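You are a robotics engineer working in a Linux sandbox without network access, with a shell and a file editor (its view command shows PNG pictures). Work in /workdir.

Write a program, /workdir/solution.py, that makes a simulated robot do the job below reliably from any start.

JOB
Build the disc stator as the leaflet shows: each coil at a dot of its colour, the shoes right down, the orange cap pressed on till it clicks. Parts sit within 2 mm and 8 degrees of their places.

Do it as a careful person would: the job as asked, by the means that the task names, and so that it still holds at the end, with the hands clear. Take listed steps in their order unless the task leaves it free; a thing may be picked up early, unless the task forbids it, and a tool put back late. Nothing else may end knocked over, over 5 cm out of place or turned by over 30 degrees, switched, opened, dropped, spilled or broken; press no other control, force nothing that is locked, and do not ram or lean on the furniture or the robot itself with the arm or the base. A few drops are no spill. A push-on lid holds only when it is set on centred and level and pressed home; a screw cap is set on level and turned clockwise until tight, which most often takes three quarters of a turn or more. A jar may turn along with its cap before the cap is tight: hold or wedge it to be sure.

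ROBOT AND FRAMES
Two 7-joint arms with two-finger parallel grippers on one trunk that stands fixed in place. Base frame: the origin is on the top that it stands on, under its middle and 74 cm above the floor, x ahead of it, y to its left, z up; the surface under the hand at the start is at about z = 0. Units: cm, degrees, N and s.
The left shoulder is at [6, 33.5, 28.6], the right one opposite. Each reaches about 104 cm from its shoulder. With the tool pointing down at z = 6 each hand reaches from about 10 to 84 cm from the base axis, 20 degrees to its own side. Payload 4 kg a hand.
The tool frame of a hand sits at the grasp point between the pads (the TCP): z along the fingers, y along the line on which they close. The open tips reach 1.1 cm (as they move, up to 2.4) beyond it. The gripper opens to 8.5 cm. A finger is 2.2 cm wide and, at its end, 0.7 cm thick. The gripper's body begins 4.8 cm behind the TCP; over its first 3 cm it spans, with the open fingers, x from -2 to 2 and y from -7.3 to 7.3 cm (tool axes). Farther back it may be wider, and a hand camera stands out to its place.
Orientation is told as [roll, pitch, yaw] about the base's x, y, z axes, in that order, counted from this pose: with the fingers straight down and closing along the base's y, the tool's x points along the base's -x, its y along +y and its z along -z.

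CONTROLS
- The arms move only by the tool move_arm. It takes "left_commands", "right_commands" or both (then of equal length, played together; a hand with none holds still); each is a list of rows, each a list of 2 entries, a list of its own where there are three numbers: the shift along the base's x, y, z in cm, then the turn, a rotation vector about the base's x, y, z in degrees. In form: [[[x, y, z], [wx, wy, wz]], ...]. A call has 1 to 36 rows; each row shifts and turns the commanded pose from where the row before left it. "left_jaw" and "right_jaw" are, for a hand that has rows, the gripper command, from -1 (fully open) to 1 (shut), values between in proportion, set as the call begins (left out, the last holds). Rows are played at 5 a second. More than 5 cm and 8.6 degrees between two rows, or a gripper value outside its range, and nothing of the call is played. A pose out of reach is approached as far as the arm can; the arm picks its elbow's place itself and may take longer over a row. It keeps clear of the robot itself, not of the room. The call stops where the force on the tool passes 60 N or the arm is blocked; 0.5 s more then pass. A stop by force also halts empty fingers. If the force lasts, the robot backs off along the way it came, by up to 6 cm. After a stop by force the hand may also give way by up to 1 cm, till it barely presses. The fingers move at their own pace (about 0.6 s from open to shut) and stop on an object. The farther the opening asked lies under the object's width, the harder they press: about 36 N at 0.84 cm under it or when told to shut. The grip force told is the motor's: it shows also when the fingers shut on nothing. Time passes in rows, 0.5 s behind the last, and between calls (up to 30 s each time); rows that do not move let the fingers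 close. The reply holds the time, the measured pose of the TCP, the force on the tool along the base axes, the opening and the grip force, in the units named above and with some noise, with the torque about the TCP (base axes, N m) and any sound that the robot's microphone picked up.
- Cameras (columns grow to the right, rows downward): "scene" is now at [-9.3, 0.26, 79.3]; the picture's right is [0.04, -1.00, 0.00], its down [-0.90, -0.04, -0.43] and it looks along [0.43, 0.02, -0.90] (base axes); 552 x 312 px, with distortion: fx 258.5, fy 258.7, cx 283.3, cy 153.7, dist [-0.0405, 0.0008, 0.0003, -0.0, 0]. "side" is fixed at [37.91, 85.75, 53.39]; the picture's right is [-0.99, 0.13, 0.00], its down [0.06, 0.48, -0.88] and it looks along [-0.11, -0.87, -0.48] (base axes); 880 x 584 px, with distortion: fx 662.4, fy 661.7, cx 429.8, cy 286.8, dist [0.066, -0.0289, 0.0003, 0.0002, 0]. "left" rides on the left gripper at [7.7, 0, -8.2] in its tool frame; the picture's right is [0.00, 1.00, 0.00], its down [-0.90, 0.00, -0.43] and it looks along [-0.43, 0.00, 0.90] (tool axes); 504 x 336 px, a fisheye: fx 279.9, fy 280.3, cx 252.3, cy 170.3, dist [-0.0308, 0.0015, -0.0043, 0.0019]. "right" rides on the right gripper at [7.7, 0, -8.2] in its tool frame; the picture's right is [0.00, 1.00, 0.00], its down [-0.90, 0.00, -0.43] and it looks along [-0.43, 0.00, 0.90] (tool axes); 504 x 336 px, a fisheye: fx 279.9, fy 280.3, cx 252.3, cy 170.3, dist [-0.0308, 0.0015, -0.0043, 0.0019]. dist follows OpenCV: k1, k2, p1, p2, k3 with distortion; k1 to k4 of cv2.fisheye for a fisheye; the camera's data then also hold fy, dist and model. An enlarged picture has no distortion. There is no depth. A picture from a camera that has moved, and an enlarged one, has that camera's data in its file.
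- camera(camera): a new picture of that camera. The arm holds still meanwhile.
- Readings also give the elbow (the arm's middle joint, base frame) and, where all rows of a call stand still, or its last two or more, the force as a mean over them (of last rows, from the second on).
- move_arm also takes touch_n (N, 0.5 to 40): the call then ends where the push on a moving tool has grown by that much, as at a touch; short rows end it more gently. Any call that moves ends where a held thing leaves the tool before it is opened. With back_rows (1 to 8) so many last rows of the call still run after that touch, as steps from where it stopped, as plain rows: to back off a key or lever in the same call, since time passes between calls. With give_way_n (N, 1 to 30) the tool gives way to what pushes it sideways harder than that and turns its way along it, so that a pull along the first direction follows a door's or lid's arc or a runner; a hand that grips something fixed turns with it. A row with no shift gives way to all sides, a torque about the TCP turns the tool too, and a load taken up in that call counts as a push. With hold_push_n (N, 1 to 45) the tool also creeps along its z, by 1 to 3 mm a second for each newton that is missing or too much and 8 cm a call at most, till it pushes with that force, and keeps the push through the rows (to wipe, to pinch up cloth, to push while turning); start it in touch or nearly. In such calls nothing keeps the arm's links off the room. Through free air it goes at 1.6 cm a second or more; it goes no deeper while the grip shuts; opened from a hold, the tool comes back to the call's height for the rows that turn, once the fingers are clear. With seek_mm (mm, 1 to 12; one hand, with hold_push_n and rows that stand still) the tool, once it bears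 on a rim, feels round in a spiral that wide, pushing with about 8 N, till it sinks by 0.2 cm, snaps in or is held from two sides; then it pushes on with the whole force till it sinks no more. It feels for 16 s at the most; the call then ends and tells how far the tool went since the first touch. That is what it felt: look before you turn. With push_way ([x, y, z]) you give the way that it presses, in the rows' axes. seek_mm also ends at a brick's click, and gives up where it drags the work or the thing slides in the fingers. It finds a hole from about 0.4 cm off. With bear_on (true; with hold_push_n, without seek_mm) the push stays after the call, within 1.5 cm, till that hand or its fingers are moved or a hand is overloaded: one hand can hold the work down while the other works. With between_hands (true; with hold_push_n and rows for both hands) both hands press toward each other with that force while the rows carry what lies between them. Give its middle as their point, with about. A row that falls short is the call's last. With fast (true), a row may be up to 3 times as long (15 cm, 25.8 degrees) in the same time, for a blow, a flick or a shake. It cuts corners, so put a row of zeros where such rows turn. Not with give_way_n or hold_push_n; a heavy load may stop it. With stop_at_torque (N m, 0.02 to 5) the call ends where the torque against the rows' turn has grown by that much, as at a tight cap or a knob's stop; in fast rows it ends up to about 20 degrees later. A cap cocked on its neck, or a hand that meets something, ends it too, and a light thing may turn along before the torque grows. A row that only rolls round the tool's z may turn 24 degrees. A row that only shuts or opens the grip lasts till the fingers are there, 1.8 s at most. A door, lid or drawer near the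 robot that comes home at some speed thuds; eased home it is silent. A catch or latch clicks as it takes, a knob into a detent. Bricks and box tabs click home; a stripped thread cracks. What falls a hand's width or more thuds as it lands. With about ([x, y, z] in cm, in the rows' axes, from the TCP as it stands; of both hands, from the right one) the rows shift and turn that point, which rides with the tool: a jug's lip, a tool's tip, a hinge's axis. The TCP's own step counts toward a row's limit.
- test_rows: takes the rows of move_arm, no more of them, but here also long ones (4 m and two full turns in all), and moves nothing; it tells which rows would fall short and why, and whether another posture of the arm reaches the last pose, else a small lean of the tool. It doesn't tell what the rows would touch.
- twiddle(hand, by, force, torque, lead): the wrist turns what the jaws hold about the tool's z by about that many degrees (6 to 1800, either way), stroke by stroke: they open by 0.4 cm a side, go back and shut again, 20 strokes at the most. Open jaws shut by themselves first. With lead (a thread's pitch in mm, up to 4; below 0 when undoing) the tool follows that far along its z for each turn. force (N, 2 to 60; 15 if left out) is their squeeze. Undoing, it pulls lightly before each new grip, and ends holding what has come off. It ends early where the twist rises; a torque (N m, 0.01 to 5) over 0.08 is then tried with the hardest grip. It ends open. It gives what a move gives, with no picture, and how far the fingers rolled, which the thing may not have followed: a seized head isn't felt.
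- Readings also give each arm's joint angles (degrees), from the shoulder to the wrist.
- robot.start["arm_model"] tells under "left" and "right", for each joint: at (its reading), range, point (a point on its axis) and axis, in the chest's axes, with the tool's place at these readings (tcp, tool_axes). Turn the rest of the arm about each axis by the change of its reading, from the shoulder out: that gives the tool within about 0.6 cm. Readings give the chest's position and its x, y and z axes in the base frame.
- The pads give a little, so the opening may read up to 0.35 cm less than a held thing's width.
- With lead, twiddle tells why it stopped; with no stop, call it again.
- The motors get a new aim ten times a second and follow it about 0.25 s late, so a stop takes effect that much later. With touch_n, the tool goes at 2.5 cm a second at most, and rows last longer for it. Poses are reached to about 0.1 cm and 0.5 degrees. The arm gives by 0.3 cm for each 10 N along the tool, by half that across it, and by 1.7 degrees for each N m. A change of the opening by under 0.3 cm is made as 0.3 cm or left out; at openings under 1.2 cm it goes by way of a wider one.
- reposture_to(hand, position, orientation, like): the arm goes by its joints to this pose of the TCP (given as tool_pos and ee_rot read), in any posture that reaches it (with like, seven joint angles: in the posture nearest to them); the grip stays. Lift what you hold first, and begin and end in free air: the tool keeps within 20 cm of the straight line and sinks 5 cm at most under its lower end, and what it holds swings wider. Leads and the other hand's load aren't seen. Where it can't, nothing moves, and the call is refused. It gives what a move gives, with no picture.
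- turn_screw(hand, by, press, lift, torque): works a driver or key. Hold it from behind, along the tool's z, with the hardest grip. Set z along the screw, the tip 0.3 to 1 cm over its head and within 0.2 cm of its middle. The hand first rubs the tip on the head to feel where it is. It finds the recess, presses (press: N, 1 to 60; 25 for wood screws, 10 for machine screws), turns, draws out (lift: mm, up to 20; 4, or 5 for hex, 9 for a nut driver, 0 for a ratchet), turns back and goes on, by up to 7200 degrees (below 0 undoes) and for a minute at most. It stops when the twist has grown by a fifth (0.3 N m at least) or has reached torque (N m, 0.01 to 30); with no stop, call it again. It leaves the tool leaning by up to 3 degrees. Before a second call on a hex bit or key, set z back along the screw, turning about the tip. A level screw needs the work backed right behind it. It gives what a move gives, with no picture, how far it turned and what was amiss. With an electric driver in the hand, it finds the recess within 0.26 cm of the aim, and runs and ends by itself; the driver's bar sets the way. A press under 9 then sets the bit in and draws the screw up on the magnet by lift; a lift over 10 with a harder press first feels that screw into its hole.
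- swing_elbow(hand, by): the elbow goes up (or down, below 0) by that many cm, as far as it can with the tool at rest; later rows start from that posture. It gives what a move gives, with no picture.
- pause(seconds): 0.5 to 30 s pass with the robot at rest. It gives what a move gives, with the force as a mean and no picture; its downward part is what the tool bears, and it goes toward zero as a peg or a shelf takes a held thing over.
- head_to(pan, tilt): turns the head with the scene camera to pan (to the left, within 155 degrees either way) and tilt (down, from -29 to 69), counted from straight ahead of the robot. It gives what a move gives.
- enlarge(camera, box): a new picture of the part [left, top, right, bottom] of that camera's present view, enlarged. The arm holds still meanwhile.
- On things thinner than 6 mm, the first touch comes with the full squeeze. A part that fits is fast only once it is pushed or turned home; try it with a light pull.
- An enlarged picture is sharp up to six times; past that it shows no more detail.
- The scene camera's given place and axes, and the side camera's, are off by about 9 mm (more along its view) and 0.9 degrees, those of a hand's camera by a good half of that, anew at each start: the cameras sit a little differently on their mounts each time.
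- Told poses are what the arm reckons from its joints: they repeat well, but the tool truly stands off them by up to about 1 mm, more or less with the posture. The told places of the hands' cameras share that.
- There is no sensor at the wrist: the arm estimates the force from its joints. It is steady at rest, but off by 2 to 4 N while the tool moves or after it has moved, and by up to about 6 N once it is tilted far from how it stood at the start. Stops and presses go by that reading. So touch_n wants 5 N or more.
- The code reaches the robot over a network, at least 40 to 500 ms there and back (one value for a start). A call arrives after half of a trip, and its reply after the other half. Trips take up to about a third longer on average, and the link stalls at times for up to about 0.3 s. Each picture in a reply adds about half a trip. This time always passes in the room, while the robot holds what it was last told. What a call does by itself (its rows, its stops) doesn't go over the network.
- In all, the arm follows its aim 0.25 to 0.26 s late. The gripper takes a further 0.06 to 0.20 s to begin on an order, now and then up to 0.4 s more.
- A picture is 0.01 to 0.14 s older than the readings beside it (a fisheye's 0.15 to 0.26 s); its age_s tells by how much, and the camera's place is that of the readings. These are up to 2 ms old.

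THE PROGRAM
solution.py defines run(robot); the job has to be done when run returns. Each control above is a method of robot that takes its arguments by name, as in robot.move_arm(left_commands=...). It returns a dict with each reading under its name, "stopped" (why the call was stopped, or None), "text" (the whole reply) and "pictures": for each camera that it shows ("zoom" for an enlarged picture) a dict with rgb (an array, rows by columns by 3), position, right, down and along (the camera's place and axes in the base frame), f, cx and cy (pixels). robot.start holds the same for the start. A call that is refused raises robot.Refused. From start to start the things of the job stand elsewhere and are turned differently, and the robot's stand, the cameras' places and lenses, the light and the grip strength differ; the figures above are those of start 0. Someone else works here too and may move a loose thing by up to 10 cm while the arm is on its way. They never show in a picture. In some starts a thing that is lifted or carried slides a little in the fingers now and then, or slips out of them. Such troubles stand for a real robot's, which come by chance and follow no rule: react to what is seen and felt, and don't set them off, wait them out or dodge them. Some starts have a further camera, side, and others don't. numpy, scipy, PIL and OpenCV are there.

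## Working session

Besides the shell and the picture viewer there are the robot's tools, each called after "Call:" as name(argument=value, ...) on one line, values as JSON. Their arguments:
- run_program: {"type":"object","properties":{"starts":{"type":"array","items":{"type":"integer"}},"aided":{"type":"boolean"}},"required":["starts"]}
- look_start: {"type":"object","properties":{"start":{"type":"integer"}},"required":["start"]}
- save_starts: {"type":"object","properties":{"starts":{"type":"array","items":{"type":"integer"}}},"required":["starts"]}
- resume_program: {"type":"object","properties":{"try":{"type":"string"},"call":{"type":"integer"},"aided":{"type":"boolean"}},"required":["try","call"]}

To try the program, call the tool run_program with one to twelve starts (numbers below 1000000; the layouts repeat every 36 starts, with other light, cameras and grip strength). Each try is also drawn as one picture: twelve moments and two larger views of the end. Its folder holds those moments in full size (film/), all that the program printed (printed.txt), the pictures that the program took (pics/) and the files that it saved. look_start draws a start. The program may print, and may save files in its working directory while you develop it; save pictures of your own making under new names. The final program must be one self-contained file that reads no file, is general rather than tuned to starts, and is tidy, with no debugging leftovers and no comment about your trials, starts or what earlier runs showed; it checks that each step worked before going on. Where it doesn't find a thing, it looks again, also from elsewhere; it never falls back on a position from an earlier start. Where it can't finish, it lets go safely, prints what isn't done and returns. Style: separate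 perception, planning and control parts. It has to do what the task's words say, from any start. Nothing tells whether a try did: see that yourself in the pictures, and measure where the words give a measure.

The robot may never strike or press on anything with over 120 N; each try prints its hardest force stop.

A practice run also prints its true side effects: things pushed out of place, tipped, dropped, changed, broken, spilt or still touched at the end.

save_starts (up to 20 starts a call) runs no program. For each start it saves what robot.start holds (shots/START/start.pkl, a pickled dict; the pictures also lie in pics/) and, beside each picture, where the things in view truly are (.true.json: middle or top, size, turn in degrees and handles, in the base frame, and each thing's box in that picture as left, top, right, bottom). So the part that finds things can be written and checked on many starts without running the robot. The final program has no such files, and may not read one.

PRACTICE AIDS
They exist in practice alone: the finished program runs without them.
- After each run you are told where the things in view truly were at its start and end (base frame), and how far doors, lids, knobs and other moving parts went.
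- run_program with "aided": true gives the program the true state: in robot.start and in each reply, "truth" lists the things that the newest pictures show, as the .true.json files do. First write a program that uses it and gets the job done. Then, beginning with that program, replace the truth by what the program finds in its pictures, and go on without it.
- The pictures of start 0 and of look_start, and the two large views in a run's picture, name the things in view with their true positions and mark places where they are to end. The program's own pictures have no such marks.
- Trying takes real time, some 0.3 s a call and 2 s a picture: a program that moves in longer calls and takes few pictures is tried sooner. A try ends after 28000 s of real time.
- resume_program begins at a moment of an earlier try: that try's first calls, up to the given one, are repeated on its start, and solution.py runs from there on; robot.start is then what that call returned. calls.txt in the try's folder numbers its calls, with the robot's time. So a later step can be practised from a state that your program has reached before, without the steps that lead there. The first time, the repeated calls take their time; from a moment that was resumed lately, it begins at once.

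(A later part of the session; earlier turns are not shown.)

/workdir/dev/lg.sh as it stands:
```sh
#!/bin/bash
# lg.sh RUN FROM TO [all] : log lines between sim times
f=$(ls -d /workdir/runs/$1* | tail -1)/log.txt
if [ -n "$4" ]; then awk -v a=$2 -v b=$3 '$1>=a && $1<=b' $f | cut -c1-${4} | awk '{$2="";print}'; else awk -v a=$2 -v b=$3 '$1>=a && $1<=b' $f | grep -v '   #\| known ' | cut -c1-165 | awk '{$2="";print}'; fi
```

Call:
run_program(starts=[3,7,9,10,13,15,19,22,23,24,32,34], aided=true)

```text
start 3: the program ran to its end; ended at 734 s after 318 calls; force stops 0; side effects: none; picture: runs/016_start3/film.png
truly, at the start (base frame, cm): insulating disc middle [36.5, 5.0, 0.7], turned 17.0 degrees; red coil middle [59.0, -19.4, 1.1], turned 64.0 degrees; pole shoe middle [20.0, -4.4, 1.3], turned 90.0 degrees; yellow coil middle [74.2, -26.2, 1.1], turned 80.0 degrees; pole shoe middle [25.5, -4.4, 1.3], turned 90.0 degrees; blue coil middle [77.4, -19.4, 1.1], turned 177.0 degrees; pole shoe middle [31.0, -4.4, 1.3], turned 90.0 degrees; red coil middle [81.9, -6.0, 1.1], turned -169.0 degrees; pole shoe middle [28.0, -28.1, 0.9], turned -89.0 degrees; yellow coil middle [85.5, -13.0, 1.1], turned -81.0 degrees; pole shoe middle [25.5, -10.4, 1.3], turned 90.0 degrees; blue coil middle [66.4, -2.8, 1.1], turned 88.0 degrees; pole shoe middle [31.0, -10.4, 1.3], turned 90.0 degrees; connection ring middle [60.1, 8.1, 0.7], turned -23.0 degrees; lock cap middle [69.3, 8.9, 0.8], turned 80.0 degrees; leaflet middle [56.0, 25.5, 13.3], turned -2.0 degrees
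truly, at the end (base frame, cm): insulating disc middle [53.0, -5.7, 2.1], turned 0.0 degrees; red coil middle [57.2, -5.7, 2.8], turned 0.0 degrees; pole shoe middle [50.9, -9.3, 3.7], turned -120.0 degrees; yellow coil middle [55.2, -2.1, 2.8], turned 59.0 degrees; pole shoe middle [48.8, -5.7, 3.7], turned 180.0 degrees; blue coil middle [55.1, -9.4, 2.8], turned -60.0 degrees; pole shoe middle [50.9, -2.0, 3.7], turned 119.0 degrees; red coil middle [48.8, -5.7, 2.8], turned 179.0 degrees; pole shoe middle [55.1, -9.4, 3.7], turned -61.0 degrees; yellow coil middle [50.9, -9.3, 2.8], turned -120.0 degrees; pole shoe middle [57.2, -5.7, 3.7], turned 0.0 degrees; blue coil middle [50.9, -2.1, 2.8], turned 120.0 degrees; pole shoe middle [55.1, -2.1, 3.7], turned 58.0 degrees; connection ring middle [53.0, -5.7, 3.5], turned -23.0 degrees; lock cap middle [53.0, -5.7, 4.9], turned 81.0 degrees
734 The stator is built.

start 7: the program ran to its end; ended at 853 s after 359 calls; force stops 0; side effects: none; picture: runs/016_start7/film.png
truly, at the start (base frame, cm): insulating disc middle [40.0, 38.5, 0.7], turned -73.0 degrees; red coil middle [13.0, 18.9, 1.1], turned -120.0 degrees; pole shoe middle [30.6, 55.0, 1.3], turned 0.0 degrees; yellow coil middle [14.8, 1.7, 1.1], turned -176.0 degrees; pole shoe middle [30.6, 49.5, 1.3], turned 0.0 degrees; blue coil middle [21.4, -1.9, 1.1], turned 1.0 degrees; pole shoe middle [30.6, 44.0, 1.3], turned 0.0 degrees; red coil middle [31.7, -2.7, 1.1], turned -130.0 degrees; pole shoe middle [13.9, 40.3, 0.9], turned -149.0 degrees; yellow coil middle [27.1, -14.9, 1.1], turned -148.0 degrees; pole shoe middle [24.6, 49.5, 1.3], turned 0.0 degrees; blue coil middle [28.0, 4.2, 1.1], turned -52.0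 degrees; pole shoe middle [24.6, 44.0, 1.3], turned 0.0 degrees; connection ring middle [42.5, 9.5, 0.7], turned -177.0 degrees; lock cap middle [39.3, -4.3, 0.8], turned 134.0 degrees; toothed stator yoke middle [29.2, 22.0, 3.0], turned -90.0 degrees
truly, at the end (base frame, cm): insulating disc middle [29.1, 21.9, 2.1], turned -89.0 degrees; red coil middle [29.0, 26.1, 2.8], turned 91.0 degrees; pole shoe middle [32.7, 19.9, 3.7], turned -30.0 degrees; yellow coil middle [25.4, 24.0, 2.8], turned 152.0 degrees; pole shoe middle [32.7, 24.1, 3.7], turned 31.0 degrees; blue coil middle [32.7, 24.1, 2.8], turned 31.0 degrees; pole shoe middle [29.1, 17.7, 3.7], turned -88.0 degrees; red coil middle [29.1, 17.7, 2.8], turned -89.0 degrees; pole shoe middle [29.0, 26.1, 3.7], turned 90.0 degrees; yellow coil middle [32.8, 19.9, 2.8], turned -30.0 degrees; pole shoe middle [25.4, 19.8, 3.7], turned -149.0 degrees; blue coil middle [25.4, 19.8, 2.8], turned -149.0 degrees; pole shoe middle [25.4, 24.0, 3.7], turned 150.0 degrees; connection ring middle [29.0, 21.9, 3.5], turned -145.0 degrees; lock cap middle [29.1, 21.9, 4.9], turned 165.0 degrees
853 The stator is built.

start 9: the program ran to its end; ended at 952 s after 458 calls; force stops 0; side effects: none; picture: runs/016_start9/film.png
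truly, at the start (base frame, cm): insulating disc middle [40.0, 28.5, 0.7], turned -73.0 degrees; red coil middle [21.9, -5.0, 1.1], turned -166.0 degrees; pole shoe middle [30.6, 45.0, 1.3], turned 0.0 degrees; yellow coil middle [22.5, -14.4, 1.1], turned -88.0 degrees; pole shoe middle [30.6, 39.5, 1.3], turned 0.0 degrees; blue coil middle [4.7, -10.4, 1.1], turned -171.0 degrees; pole shoe middle [30.6, 34.0, 1.3], turned 0.0 degrees; red coil middle [33.6, -12.8, 1.1], turned -7.0 degrees; pole shoe middle [20.2, 46.5, 0.9], turned 97.0 degrees; yellow coil middle [41.4, -31.6, 1.1], turned 97.0 degrees; pole shoe middle [24.6, 39.5, 1.3], turned 0.0 degrees; blue coil middle [40.5, -4.4, 1.1], turned 129.0 degrees; pole shoe middle [24.6, 34.0, 1.3], turned 0.0 degrees; connection ring middle [15.2, 12.4, 0.7], turned -151.0 degrees; lock cap middle [32.3, -6.0, 0.8], turned 114.0 degrees; leaflet middle [60.2, 22.5, 13.3], turned -90.0 degrees
truly, at the end (base frame, cm): insulating disc middle [29.1, 12.0, 2.1], turned -90.0 degrees; red coil middle [29.1, 7.8, 2.8], turned -90.0 degrees; pole shoe middle [25.5, 14.1, 3.7], turned 150.0 degrees; yellow coil middle [32.8, 9.9, 2.8], turned -30.0 degrees; pole shoe middle [29.1, 16.2, 3.7], turned 90.0 degrees; blue coil middle [25.5, 9.9, 2.8], turned -149.0 degrees; pole shoe middle [32.8, 14.1, 3.7], turned 30.0 degrees; red coil middle [29.1, 16.3, 2.8], turned 89.0 degrees; pole shoe middle [29.1, 7.8, 3.7], turned -89.0 degrees; yellow coil middle [25.5, 14.1, 2.8], turned 150.0 degrees; pole shoe middle [32.8, 10.0, 3.7], turned -31.0 degrees; blue coil middle [32.8, 14.2, 2.8], turned 29.0 degrees; pole shoe middle [25.5, 9.9, 3.7], turned -149.0 degrees; connection ring middle [29.1, 12.1, 3.5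], turned 178.0 degrees; lock cap middle [29.1, 12.0, 4.9], turned 39.0 degrees
203 Trying again: the blue coil slipped out of the fingers.
256 Trying again: reposture_to was refused: it found no way there; nothing moved.
263 Trying again: reposture_to was refused: it found no way there; nothing moved.
269 Trying again: reposture_to was refused: it found no way there; nothing moved.
276 Trying again: reposture_to was refused: it found no way there; nothing moved.
282 Trying again: reposture_to was refused: it found no way there; nothing moved.
289 Trying again: reposture_to was refused: it found no way there; nothing moved.
296 Trying again: reposture_to was refused: it found no way there; nothing moved.
302 Trying again: reposture_to was refused: it found no way there; nothing moved.
309 Trying again: reposture_to was refused: it found no way there; nothing moved.
315 Trying again: reposture_to was refused: it found no way there; nothing moved.
322 Trying again: reposture_to was refused: it found no way there; nothing moved.
329 Trying again: reposture_to was refused: it found no way there; nothing moved.
335 Trying again: reposture_to was refused: it found no way there; nothing moved.
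341 Trying again: the yellow coil slipped out of the fingers.
464 Trying again: the pole shoe slipped out of the fingers.
705 Trying again: the pole shoe slipped out of the fingers.
874 Trying again: the lock cap is not where it was.
952 The stator is built.

start 10: the program ran to its end; ended at 482 s after 202 calls; force stops 0; side effects: none; picture: runs/016_start10/film.png
truly, at the start (base frame, cm): insulating disc middle [39.7, 28.0, 0.7], turned -79.0 degrees; red coil middle [8.9, 2.7, 1.1], turned -29.0 degrees; pole shoe middle [30.6, 45.0, 1.3], turned 0.0 degrees; yellow coil middle [23.4, -3.1, 1.1], turned -155.0 degrees; pole shoe middle [30.6, 39.5, 1.3], turned 0.0 degrees; blue coil middle [10.6, -22.0, 1.1], turned 41.0 degrees; pole shoe middle [30.6, 34.0, 1.3], turned 0.0 degrees; red coil middle [32.2, -15.8, 1.1], turned 23.0 degrees; pole shoe middle [11.8, 46.3, 0.9], turned -174.0 degrees; yellow coil middle [44.0, -29.6, 1.1], turned -166.0 degrees; pole shoe middle [24.6, 39.5, 1.3], turned 0.0 degrees; blue coil middle [36.9, -4.2, 1.1], turned 4.0 degrees; pole shoe middle [24.6, 34.0, 1.3], turned 0.0 degrees; connection ring middle [10.5, -10.9, 0.7], turned 22.0 degrees; lock cap middle [39.7, -13.1, 0.8], turned -76.0 degrees; toothed stator yoke middle [29.2, 12.0, 3.0], turned -90.0 degrees
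truly, at the end (base frame, cm): insulating disc middle [29.2, 12.1, 2.1], turned -150.0 degrees; red coil middle [8.9, 2.7, 1.1], turned -29.0 degrees; pole shoe middle [30.6, 45.0, 1.3], turned 0.0 degrees; yellow coil middle [32.8, 10.0, 2.8], turned -29.0 degrees; pole shoe middle [30.6, 39.5, 1.3], turned 0.0 degrees; blue coil middle [10.6, -22.0, 1.1], turned 41.0 degrees; pole shoe middle [30.6, 34.0, 1.3], turned 0.0 degrees; red coil middle [29.2, 7.9, 2.8], turned -90.0 degrees; pole shoe middle [11.8, 46.3, 0.9], turned -174.0 degrees; yellow coil middle [33.8, -7.3, 1.1], turned -179.0 degrees; pole shoe middle [24.6, 39.5, 1.3], turned 0.0 degrees; blue coil middle [32.8, 14.2, 2.8], turned 30.0 degrees; pole shoe middle [24.6, 34.0, 1.3], turned 0.0 degrees; connection ring middle [10.5, -10.9, 0.7], turned 22.0 degrees; lock cap middle [39.7, -13.1, 0.8], turned -76.0 degrees
was refused: it found no way there; nothing moved.
276 Trying again: reposture_to was refused: it found no way there; nothing moved.
283 Trying again: reposture_to was refused: it found no way there; nothing moved.
290 Trying again: reposture_to was refused: it found no way there; nothing moved.
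296 Trying again: reposture_to was refused: it found no way there; nothing moved.
302 Trying again: reposture_to was refused: it found no way there; nothing moved.
308 Trying again: reposture_to was refused: it found no way there; nothing moved.
315 Trying again: reposture_to was refused: it found no way there; nothing moved.
322 Trying again: reposture_to was refused: it found no way there; nothing moved.
329 Trying again: reposture_to was refused: it found no way there; nothing moved.
335 Trying again: reposture_to was refused: it found no way there; nothing moved.
342 Trying again: reposture_to was refused: it found no way there; nothing moved.
348 Trying again: reposture_to was refused: it found no way there; nothing moved.
354 Trying again: reposture_to was refused: it found no way there; nothing moved.
360 Trying again: reposture_to was refused: it found no way there; nothing moved.
367 Trying again: reposture_to was refused: it found no way there; nothing moved.
373 Trying again: reposture_to was refused: it found no way there; nothing moved.
381 Trying again: reposture_to was refused: it found no way there; nothing moved.
388 Trying again: reposture_to was refused: it found no way there; nothing moved.
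395 Trying again: reposture_to was refused: it found no way there; nothing moved.
402 Trying again: reposture_to was refused: it found no way there; nothing moved.
409 Trying again: reposture_to was refused: it found no way there; nothing moved.
416 Trying again: reposture_to was refused: it found no way there; nothing moved.
422 Trying again: reposture_to was refused: it found no way there; nothing moved.
428 Trying again: reposture_to was refused: it found no way there; nothing moved.
434 Trying again: reposture_to was refused: it found no way there; nothing moved.
441 Trying again: reposture_to was refused: it found no way there; nothing moved.
447 Trying again: reposture_to was refused: it found no way there; nothing moved.
453 Trying again: reposture_to was refused: it found no way there; nothing moved.
453 Stopped: too many setbacks in a row.
482 Not fitted: 1 x red coil, 1 x yellow coil, 1 x blue coil, 6 x pole shoe, 1 x connection ring, 1 x lock cap.

start 13: the program ran to its end; ended at 899 s after 372 calls; force stops 0; side effects: none; picture: runs/016_start13/film.png
truly, at the start (base frame, cm): insulating disc middle [40.0, 38.5, 0.7], turned -73.0 degrees; red coil middle [9.1, 8.3, 1.1], turned -38.0 degrees; pole shoe middle [30.6, 55.0, 1.3], turned 0.0 degrees; yellow coil middle [18.7, -0.6, 1.1], turned 0.0 degrees; pole shoe middle [30.6, 49.5, 1.3], turned 0.0 degrees; blue coil middle [12.9, -0.6, 1.1], turned 78.0 degrees; pole shoe middle [30.6, 44.0, 1.3], turned 0.0 degrees; red coil middle [40.3, -8.8, 1.1], turned -57.0 degrees; pole shoe middle [7.8, 56.4, 0.9], turned -28.0 degrees; yellow coil middle [28.9, -11.1, 1.1], turned -144.0 degrees; pole shoe middle [24.6, 49.5, 1.3], turned 0.0 degrees; blue coil middle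 [38.1, 9.7, 1.1], turned 41.0 degrees; pole shoe middle [24.6, 44.0, 1.3], turned 0.0 degrees; connection ring middle [42.1, 21.0, 0.7], turned 80.0 degrees; lock cap middle [44.5, -0.5, 0.8], turned 92.0 degrees; toothed stator yoke middle [29.2, 22.0, 3.0], turned -90.0 degrees
truly, at the end (base frame, cm): insulating disc middle [29.2, 22.0, 2.1], turned -90.0 degrees; red coil middle [29.2, 26.2, 2.8], turned 90.0 degrees; pole shoe middle [30.6, 55.0, 1.3], turned 0.0 degrees; yellow coil middle [18.7, -0.6, 1.1], turned 0.0 degrees; pole shoe middle [30.6, 49.5, 1.3], turned 0.0 degrees; blue coil middle [25.6, 19.9, 2.8], turned -150.0 degrees; pole shoe middle [30.6, 44.0, 1.3], turned 0.0 degrees; red coil middle [29.2, 17.8, 2.8], turned -89.0 degrees; pole shoe middle [7.8, 56.4, 0.9], turned -28.0 degrees; yellow coil middle [28.9, -11.1, 1.1], turned -144.0 degrees; pole shoe middle [24.6, 49.5, 1.3], turned 0.0 degrees; blue coil middle [32.8, 24.1, 2.8], turned 29.0 degrees; pole shoe middle [24.6, 44.0, 1.3], turned 0.0 degrees; connection ring middle [42.1, 21.0, 0.7], turned 80.0 degrees; lock cap middle [44.5, -0.5, 0.8], turned 92.0 degrees
182 Trying again: the blue coil slipped out of the fingers.
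272 Trying again: the blue coil is not where it was.
483 Trying again: the yellow coil is not where it was.
894 Stopped: no yellow coil was found.
899 Not fitted: 2 x yellow coil, 6 x pole shoe, 1 x connection ring, 1 x lock cap.

start 15: the program ran to its end; ended at 785 s after 357 calls; force stops 0; side effects: none; picture: runs/016_start15/film.png
truly, at the start (base frame, cm): insulating disc middle [35.1, 6.3, 0.7], turned 21.0 degrees; red coil middle [66.3, -6.2, 1.1], turned 172.0 degrees; pole shoe middle [14.9, 4.7, 0.9], turned 40.0 degrees; yellow coil middle [73.4, -11.7, 1.1], turned -27.0 degrees; pole shoe middle [25.5, -4.4, 1.3], turned 90.0 degrees; blue coil middle [84.0, -14.2, 1.1], turned -94.0 degrees; pole shoe middle [31.0, -4.4, 1.3], turned 90.0 degrees; red coil middle [72.0, 10.4, 1.1], turned 37.0 degrees; pole shoe middle [20.5, -15.0, 0.9], turned -10.0 degrees; yellow coil middle [86.8, -0.8, 1.1], turned -88.0 degrees; pole shoe middle [25.5, -10.4, 1.3], turned 90.0 degrees; blue coil middle [70.5, 0.5, 1.1], turned -169.0 degrees; pole shoe middle [31.0, -10.4, 1.3], turned 90.0 degrees; connection ring middle [70.7, -30.9, 0.7], turned -117.0 degrees; lock cap middle [85.0, 12.4, 0.8], turned 161.0 degrees; toothed stator yoke middle [53.0, -5.8, 3.0], turned 0.0 degrees
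truly, at the end (base frame, cm): insulating disc middle [53.0, -6.0, 2.1], turned 0.0 degrees; red coil middle [48.8, -6.0, 2.8], turned -180.0 degrees; pole shoe middle [50.9, -9.6, 3.7], turned -119.0 degrees; yellow coil middle [55.1, -2.3, 2.8], turned 60.0 degrees; pole shoe middle [48.7, -6.0, 3.7], turned -180.0 degrees; blue coil middle [55.1, -9.6, 2.8], turned -60.0 degrees; pole shoe middle [50.9, -2.4, 3.7], turned 120.0 degrees; red coil middle [57.2, -5.9, 2.8], turned 1.0 degrees; pole shoe middle [57.2, -5.9, 3.7], turned 0.0 degrees; yellow coil middle [50.9, -9.6, 2.8], turned -120.0 degrees; pole shoe middle [55.1, -9.6, 3.7], turned -60.0 degrees; blue coil middle [50.8, -2.3, 2.8], turned 120.0 degrees; pole shoe middle [55.1, -2.3, 3.7], turned 60.0 degrees; connection ring middle [53.0, -6.0, 3.5], turned -116.0 degrees; lock cap middle [53.0, -6.0, 4.9], turned 81.0 degrees
215 Trying again: the fingers did not shut on the red coil.
219 Trying again: the red coil is not where it was.
785 The stator is built.

start 19: the program ran to its end; ended at 811 s after 367 calls; force stops 0; side effects: none; picture: runs/016_start19/film.png
truly, at the start (base frame, cm): insulating disc middle [40.8, 32.8, 0.7], turned -81.0 degrees; red coil middle [9.0, 7.4, 1.1], turned -150.0 degrees; pole shoe middle [30.6, 50.0, 1.3], turned 0.0 degrees; yellow coil middle [16.3, 1.5, 1.1], turned 23.0 degrees; pole shoe middle [30.6, 44.5, 1.3], turned 0.0 degrees; blue coil middle [21.8, -15.1, 1.1], turned 60.0 degrees; pole shoe middle [30.6, 39.0, 1.3], turned 0.0 degrees; red coil middle [36.3, -6.6, 1.1], turned 53.0 degrees; pole shoe middle [3.5, 44.8, 0.9], turned 76.0 degrees; yellow coil middle [47.0, -12.8, 1.1], turned 31.0 degrees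; pole shoe middle [24.6, 44.5, 1.3], turned 0.0 degrees; blue coil middle [26.1, 2.0, 1.1], turned -84.0 degrees; pole shoe middle [24.6, 39.0, 1.3], turned 0.0 degrees; connection ring middle [39.7, 3.8, 0.7], turned 165.0 degrees; lock cap middle [37.9, -13.6, 0.8], turned -107.0 degrees; toothed stator yoke middle [29.2, 17.0, 3.0], turned -90.0 degrees
truly, at the end (base frame, cm): insulating disc middle [29.3, 17.0, 2.1], turned -90.0 degrees; red coil middle [29.3, 21.2, 2.8], turned 91.0 degrees; pole shoe middle [32.9, 14.9, 3.7], turned -30.0 degrees; yellow coil middle [25.6, 19.1, 2.8], turned 150.0 degrees; pole shoe middle [29.3, 12.8, 3.7], turned -90.0 degrees; blue coil middle [32.9, 19.1, 2.8], turned 30.0 degrees; pole shoe middle [25.6, 14.9, 3.7], turned -150.0 degrees; red coil middle [29.3, 12.8, 2.8], turned -90.0 degrees; pole shoe middle [29.2, 21.2, 3.7], turned 90.0 degrees; yellow coil middle [32.9, 14.9, 2.8], turned -30.0 degrees; pole shoe middle [32.9, 19.1, 3.7], turned 31.0 degrees; blue coil middle [25.7, 14.9, 2.8], turned -150.0 degrees; pole shoe middle [25.6, 19.1, 3.7], turned 150.0 degrees; connection ring middle [29.3, 17.0, 3.5], turned -164.0 degrees; lock cap middle [29.3, 17.0, 4.9], turned -77.0 degrees
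811 The stator is built.

start 22: the program ran to its end; ended at 1095 s after 405 calls; force stops 0; side effects: none; picture: runs/016_start22/film.png
truly, at the start (base frame, cm): insulating disc middle [63.7, -6.5, 0.7], turned -164.0 degrees; red coil middle [34.1, 29.8, 1.1], turned -153.0 degrees; pole shoe middle [80.0, 4.4, 1.3], turned -90.0 degrees; yellow coil middle [29.1, 23.0, 1.1], turned 22.0 degrees; pole shoe middle [74.5, 4.4, 1.3], turned -90.0 degrees; blue coil middle [16.1, 11.7, 1.1], turned 138.0 degrees; pole shoe middle [69.0, 4.4, 1.3], turned -90.0 degrees; red coil middle [16.9, -0.5, 1.1], turned 66.0 degrees; pole shoe middle [80.0, 10.4, 1.3], turned -90.0 degrees; yellow coil middle [8.8, -7.8, 1.1], turned 66.0 degrees; pole shoe middle [74.5, 10.4, 1.3], turned -90.0 degrees; blue coil middle [32.1, 2.9, 1.1], turned -34.0 degrees; pole shoe middle [69.0, 10.4, 1.3], turned -90.0 degrees; connection ring middle [22.5, -21.1, 0.7], turned 125.0 degrees; lock cap middle [22.7, -12.0, 0.8], turned -122.0 degrees; leaflet middle [49.4, -26.5, 13.3], turned 177.0 degrees
truly, at the end (base frame, cm): insulating disc middle [47.1, 5.9, 2.1], turned -119.0 degrees; red coil middle [42.9, 5.8, 2.8], turned -179.0 degrees; pole shoe middle [49.1, 9.5, 3.7], turned 60.0 degrees; yellow coil middle [49.2, 9.5, 2.8], turned 61.0 degrees; pole shoe middle [44.9, 9.5, 3.7], turned 122.0 degrees; blue coil middle [45.0, 9.5, 2.8], turned 121.0 degrees; pole shoe middle [49.3, 2.3, 3.7], turned -59.0 degrees; red coil middle [51.3, 5.9, 2.8], turned 0.0 degrees; pole shoe middle [42.9, 5.8, 3.7], turned -180.0 degrees; yellow coil middle [45.1, 2.2, 2.8], turned -120.0 degrees; pole shoe middle [45.1, 2.2, 3.7], turned -120.0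 degrees; blue coil middle [49.3, 2.3, 2.8], turned -60.0 degrees; pole shoe middle [51.3, 5.9, 3.7], turned 1.0 degrees; connection ring middle [47.1, 5.8, 3.5], turned -173.0 degrees; lock cap middle [47.1, 5.9, 4.9], turned -62.0 degrees; wiring chart middle [14.0, -51.6, 13.3], turned 0.0 degrees
634 Trying again: the pole shoe could not be measured.
1095 The stator is built.

start 23: the program ran to its end; ended at 441 s after 198 calls; force stops 0; side effects: none; picture: runs/016_start23/film.png
truly, at the start (base frame, cm): insulating disc middle [36.8, 6.8, 0.7], turned 16.0 degrees; red coil middle [69.9, -20.5, 1.1], turned 61.0 degrees; pole shoe middle [20.0, -4.4, 1.3], turned 90.0 degrees; yellow coil middle [76.7, -16.9, 1.1], turned -169.0 degrees; pole shoe middle [25.5, -4.4, 1.3], turned 90.0 degrees; blue coil middle [91.2, -23.7, 1.1], turned -80.0 degrees; pole shoe middle [31.0, -4.4, 1.3], turned 90.0 degrees; red coil middle [73.3, -6.6, 1.1], turned 134.0 degrees; pole shoe middle [11.1, -13.4, 0.9], turned -127.0 degrees; yellow coil middle [80.8, -4.8, 1.1], turned -19.0 degrees; pole shoe middle [25.5, -10.4, 1.3], turned 90.0 degrees; blue coil middle [64.8, 0.3, 1.1], turned 108.0 degrees; pole shoe middle [31.0, -10.4, 1.3], turned 90.0 degrees; connection ring middle [49.7, 10.9, 0.7], turned -49.0 degrees; lock cap middle [70.2, 10.6, 0.8], turned -74.0 degrees; leaflet middle [61.7, 26.0, 13.3], turned 1.0 degrees
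truly, at the end (base frame, cm): insulating disc middle [53.0, -5.9, 2.1], turned 0.0 degrees; red coil middle [57.2, -5.9, 2.8], turned 0.0 degrees; pole shoe middle [20.0, -4.4, 1.3], turned 90.0 degrees; yellow coil middle [35.4, -6.5, 1.8], turned -82.0 degrees; pole shoe middle [25.5, -4.4, 1.3], turned 90.0 degrees; blue coil middle [91.2, -23.7, 1.1], turned -80.0 degrees; pole shoe middle [31.0, -4.4, 1.3], turned 90.0 degrees; red coil middle [73.3, -6.6, 1.1], turned 134.0 degrees; pole shoe middle [11.1, -13.4, 0.9], turned -127.0 degrees; yellow coil middle [80.8, -4.8, 1.1], turned -19.0 degrees; pole shoe middle [25.5, -10.4, 1.3], turned 90.0 degrees; blue coil middle [51.0, -2.2, 2.8], turned 120.0 degrees; pole shoe middle [31.0, -10.4, 1.3], turned 90.0 degrees; connection ring middle [49.7, 10.9, 0.7], turned -49.0 degrees; lock cap middle [70.2, 10.6, 0.8], turned -74.0 degrees
was refused: it found no way there; nothing moved.
267 Trying again: reposture_to was refused: it found no way there; nothing moved.
272 Trying again: reposture_to was refused: it found no way there; nothing moved.
277 Trying again: reposture_to was refused: it found no way there; nothing moved.
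283 Trying again: reposture_to was refused: it found no way there; nothing moved.
288 Trying again: reposture_to was refused: it found no way there; nothing moved.
293 Trying again: reposture_to was refused: it found no way there; nothing moved.
299 Trying again: reposture_to was refused: it found no way there; nothing moved.
305 Trying again: reposture_to was refused: it found no way there; nothing moved.
310 Trying again: reposture_to was refused: it found no way there; nothing moved.
316 Trying again: reposture_to was refused: it found no way there; nothing moved.
321 Trying again: reposture_to was refused: it found no way there; nothing moved.
328 Trying again: reposture_to was refused: it found no way there; nothing moved.
332 Trying again: reposture_to was refused: it found no way there; nothing moved.
337 Trying again: reposture_to was refused: it found no way there; nothing moved.
343 Trying again: reposture_to was refused: it found no way there; nothing moved.
348 Trying again: reposture_to was refused: it found no way there; nothing moved.
354 Trying again: reposture_to was refused: it found no way there; nothing moved.
359 Trying again: reposture_to was refused: it found no way there; nothing moved.
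364 Trying again: reposture_to was refused: it found no way there; nothing moved.
370 Trying again: reposture_to was refused: it found no way there; nothing moved.
375 Trying again: reposture_to was refused: it found no way there; nothing moved.
381 Trying again: reposture_to was refused: it found no way there; nothing moved.
386 Trying again: reposture_to was refused: it found no way there; nothing moved.
392 Trying again: reposture_to was refused: it found no way there; nothing moved.
397 Trying again: reposture_to was refused: it found no way there; nothing moved.
402 Trying again: reposture_to was refused: it found no way there; nothing moved.
408 Trying again: reposture_to was refused: it found no way there; nothing moved.
413 Trying again: reposture_to was refused: it found no way there; nothing moved.
413 Stopped: too many setbacks in a row.
441 Not fitted: 1 x red coil, 2 x yellow coil, 1 x blue coil, 6 x pole shoe, 1 x connection ring, 1 x lock cap.

start 24: the program ran to its end; ended at 456 s after 206 calls; force stops 0; side effects: none; picture: runs/016_start24/film.png
truly, at the start (base frame, cm): insulating disc middle [40.0, 28.5, 0.7], turned -73.0 degrees; red coil middle [26.3, -3.5, 1.1], turned 9.0 degrees; pole shoe middle [30.6, 45.0, 1.3], turned 0.0 degrees; yellow coil middle [23.1, -12.0, 1.1], turned 83.0 degrees; pole shoe middle [30.6, 39.5, 1.3], turned 0.0 degrees; blue coil middle [7.1, -13.0, 1.1], turned -84.0 degrees; pole shoe middle [30.6, 34.0, 1.3], turned 0.0 degrees; red coil middle [31.1, -14.7, 1.1], turned 9.0 degrees; pole shoe middle [24.4, 50.6, 0.9], turned 32.0 degrees; yellow coil middle [42.4, -12.8, 1.1], turned 167.0 degrees; pole shoe middle [24.6, 39.5, 1.3], turned 0.0 degrees; blue coil middle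 [41.7, 0.7, 1.1], turned 102.0 degrees; pole shoe middle [24.6, 34.0, 1.3], turned 0.0 degrees; connection ring middle [17.1, -4.9, 0.7], turned -118.0 degrees; lock cap middle [44.8, -5.1, 0.8], turned -106.0 degrees; toothed stator yoke middle [29.2, 12.0, 3.0], turned -90.0 degrees
truly, at the end (base frame, cm): insulating disc middle [29.2, 12.0, 2.1], turned -90.0 degrees; red coil middle [29.2, 7.8, 2.8], turned -90.0 degrees; pole shoe middle [30.6, 45.0, 1.3], turned 0.0 degrees; yellow coil middle [32.8, 9.9, 2.8], turned -30.0 degrees; pole shoe middle [30.6, 39.5, 1.3], turned 0.0 degrees; blue coil middle [7.1, -13.0, 1.1], turned -84.0 degrees; pole shoe middle [30.6, 34.0, 1.3], turned 0.0 degrees; red coil middle [31.1, -14.7, 1.1], turned 9.0 degrees; pole shoe middle [24.4, 50.6, 0.9], turned 32.0 degrees; yellow coil middle [33.9, -7.1, 1.1], turned 159.0 degrees; pole shoe middle [24.6, 39.5, 1.3], turned 0.0 degrees; blue coil middle [32.9, 14.1, 2.8], turned 31.0 degrees; pole shoe middle [24.6, 34.0, 1.3], turned 0.0 degrees; connection ring middle [17.1, -4.9, 0.7], turned -118.0 degrees; lock cap middle [44.8, -5.1, 0.8], turned -106.0 degrees
was refused: it found no way there; nothing moved.
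287 Trying again: reposture_to was refused: it found no way there; nothing moved.
292 Trying again: reposture_to was refused: it found no way there; nothing moved.
297 Trying again: reposture_to was refused: it found no way there; nothing moved.
302 Trying again: reposture_to was refused: it found no way there; nothing moved.
308 Trying again: reposture_to was refused: it found no way there; nothing moved.
313 Trying again: reposture_to was refused: it found no way there; nothing moved.
318 Trying again: reposture_to was refused: it found no way there; nothing moved.
323 Trying again: reposture_to was refused: it found no way there; nothing moved.
328 Trying again: reposture_to was refused: it found no way there; nothing moved.
334 Trying again: reposture_to was refused: it found no way there; nothing moved.
339 Trying again: reposture_to was refused: it found no way there; nothing moved.
344 Trying again: reposture_to was refused: it found no way there; nothing moved.
349 Trying again: reposture_to was refused: it found no way there; nothing moved.
354 Trying again: reposture_to was refused: it found no way there; nothing moved.
359 Trying again: reposture_to was refused: it found no way there; nothing moved.
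365 Trying again: reposture_to was refused: it found no way there; nothing moved.
370 Trying again: reposture_to was refused: it found no way there; nothing moved.
375 Trying again: reposture_to was refused: it found no way there; nothing moved.
380 Trying again: reposture_to was refused: it found no way there; nothing moved.
385 Trying again: reposture_to was refused: it found no way there; nothing moved.
391 Trying again: reposture_to was refused: it found no way there; nothing moved.
396 Trying again: reposture_to was refused: it found no way there; nothing moved.
401 Trying again: reposture_to was refused: it found no way there; nothing moved.
406 Trying again: reposture_to was refused: it found no way there; nothing moved.
412 Trying again: reposture_to was refused: it found no way there; nothing moved.
417 Trying again: reposture_to was refused: it found no way there; nothing moved.
422 Trying again: reposture_to was refused: it found no way there; nothing moved.
427 Trying again: reposture_to was refused: it found no way there; nothing moved.
427 Stopped: too many setbacks in a row.
456 Not fitted: 1 x red coil, 1 x yellow coil, 1 x blue coil, 6 x pole shoe, 1 x connection ring, 1 x lock cap.

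start 32: the program ran to its end; ended at 827 s after 367 calls; force stops 0; side effects: none; picture: runs/016_start32/film.png
truly, at the start (base frame, cm): insulating disc middle [43.2, 33.4, 0.7], turned -89.0 degrees; red coil middle [11.2, 7.1, 1.1], turned 60.0 degrees; pole shoe middle [30.6, 50.0, 1.3], turned 0.0 degrees; yellow coil middle [18.1, -0.4, 1.1], turned 143.0 degrees; pole shoe middle [30.6, 44.5, 1.3], turned 0.0 degrees; blue coil middle [10.0, -6.5, 1.1], turned -82.0 degrees; pole shoe middle [30.6, 39.0, 1.3], turned 0.0 degrees; red coil middle [40.6, 0.0, 1.1], turned 113.0 degrees; pole shoe middle [22.2, 56.4, 0.9], turned -124.0 degrees; yellow coil middle [38.3, -16.2, 1.1], turned -95.0 degrees; pole shoe middle [24.6, 44.5, 1.3], turned 0.0 degrees; blue coil middle [26.9, 1.3, 1.1], turned 103.0 degrees; pole shoe middle [24.6, 39.0, 1.3], turned 0.0 degrees; connection ring middle [25.1, -10.2, 0.7], turned -116.0 degrees; lock cap middle [41.0, -9.4, 0.8], turned 35.0 degrees; toothed stator yoke middle [29.2, 17.0, 3.0], turned -90.0 degrees
truly, at the end (base frame, cm): insulating disc middle [29.2, 17.1, 2.1], turned -150.0 degrees; red coil middle [29.2, 21.3, 2.8], turned 90.0 degrees; pole shoe middle [32.9, 15.0, 3.7], turned -30.0 degrees; yellow coil middle [25.6, 19.2, 2.8], turned 150.0 degrees; pole shoe middle [32.8, 19.3, 3.7], turned 29.0 degrees; blue coil middle [32.8, 19.2, 2.8], turned 31.0 degrees; pole shoe middle [29.3, 12.9, 3.7], turned -90.0 degrees; red coil middle [29.2, 12.9, 2.8], turned -90.0 degrees; pole shoe middle [25.6, 15.0, 3.7], turned -150.0 degrees; yellow coil middle [32.9, 15.1, 2.8], turned -30.0 degrees; pole shoe middle [25.6, 19.2, 3.7], turned 150.0 degrees; blue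 coil middle [25.6, 15.0, 2.8], turned -150.0 degrees; pole shoe middle [29.2, 21.3, 3.7], turned 90.0 degrees; connection ring middle [29.2, 17.1, 3.5], turned -85.0 degrees; lock cap middle [29.2, 17.1, 4.9], turned 65.0 degrees
244 Trying again: the yellow coil does not lie as it seemed to.
249 Trying again: the yellow coil is not where it was.
827 The stator is built.

start 34: the program ran to its end; ended at 979 s after 393 calls; force stops 0; side effects: none; picture: runs/016_start34/film.png
truly, at the start (base frame, cm): insulating disc middle [40.0, 33.5, 0.7], turned -73.0 degrees; red coil middle [10.6, 10.1, 1.1], turned 47.0 degrees; pole shoe middle [41.9, 53.1, 0.9], turned 0.0 degrees; yellow coil middle [14.9, -2.3, 1.1], turned -6.0 degrees; pole shoe middle [30.6, 44.5, 1.3], turned 0.0 degrees; blue coil middle [6.1, -8.7, 1.1], turned -61.0 degrees; pole shoe middle [30.6, 39.0, 1.3], turned 0.0 degrees; red coil middle [23.3, -10.1, 1.1], turned -9.0 degrees; pole shoe middle [15.5, 52.1, 0.9], turned 140.0 degrees; yellow coil middle [21.8, -2.7, 1.1], turned -77.0 degrees; pole shoe middle [24.6, 44.5, 1.3], turned 0.0 degrees; blue coil middle [15.0, 18.6, 1.1], turned 5.0 degrees; pole shoe middle [24.6, 39.0, 1.3], turned 0.0 degrees; connection ring middle [43.2, 3.1, 0.7], turned -87.0 degrees; lock cap middle [48.3, -8.3, 0.8], turned -114.0 degrees; toothed stator yoke middle [29.2, 17.0, 3.0], turned -90.0 degrees
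truly, at the end (base frame, cm): insulating disc middle [29.2, 17.0, 2.1], turned -90.0 degrees; red coil middle [29.2, 21.2, 2.8], turned 90.0 degrees; pole shoe middle [32.8, 14.9, 3.7], turned -30.0 degrees; yellow coil middle [25.5, 19.1, 2.8], turned 151.0 degrees; pole shoe middle [29.1, 12.8, 3.7], turned -90.0 degrees; blue coil middle [32.8, 19.1, 2.8], turned 30.0 degrees; pole shoe middle [32.8, 19.1, 3.7], turned 30.0 degrees; red coil middle [29.2, 12.8, 2.8], turned -90.0 degrees; pole shoe middle [25.5, 19.1, 3.7], turned 150.0 degrees; yellow coil middle [32.8, 14.9, 2.8], turned -29.0 degrees; pole shoe middle [29.1, 21.2, 3.7], turned 89.0 degrees; blue coil middle [25.5, 14.9, 2.8], turned -149.0 degrees; pole shoe middle [25.5, 14.9, 3.7], turned -149.0 degrees; connection ring middle [29.2, 17.0, 3.5], turned -54.0 degrees; lock cap middle [29.2, 17.0, 4.9], turned -85.0 degrees
342 Trying again: the blue coil does not lie as it seemed to.
349 Trying again: the blue coil is not where it was.
528 Trying again: the pole shoe slipped out of the fingers.
979 The stator is built.
```

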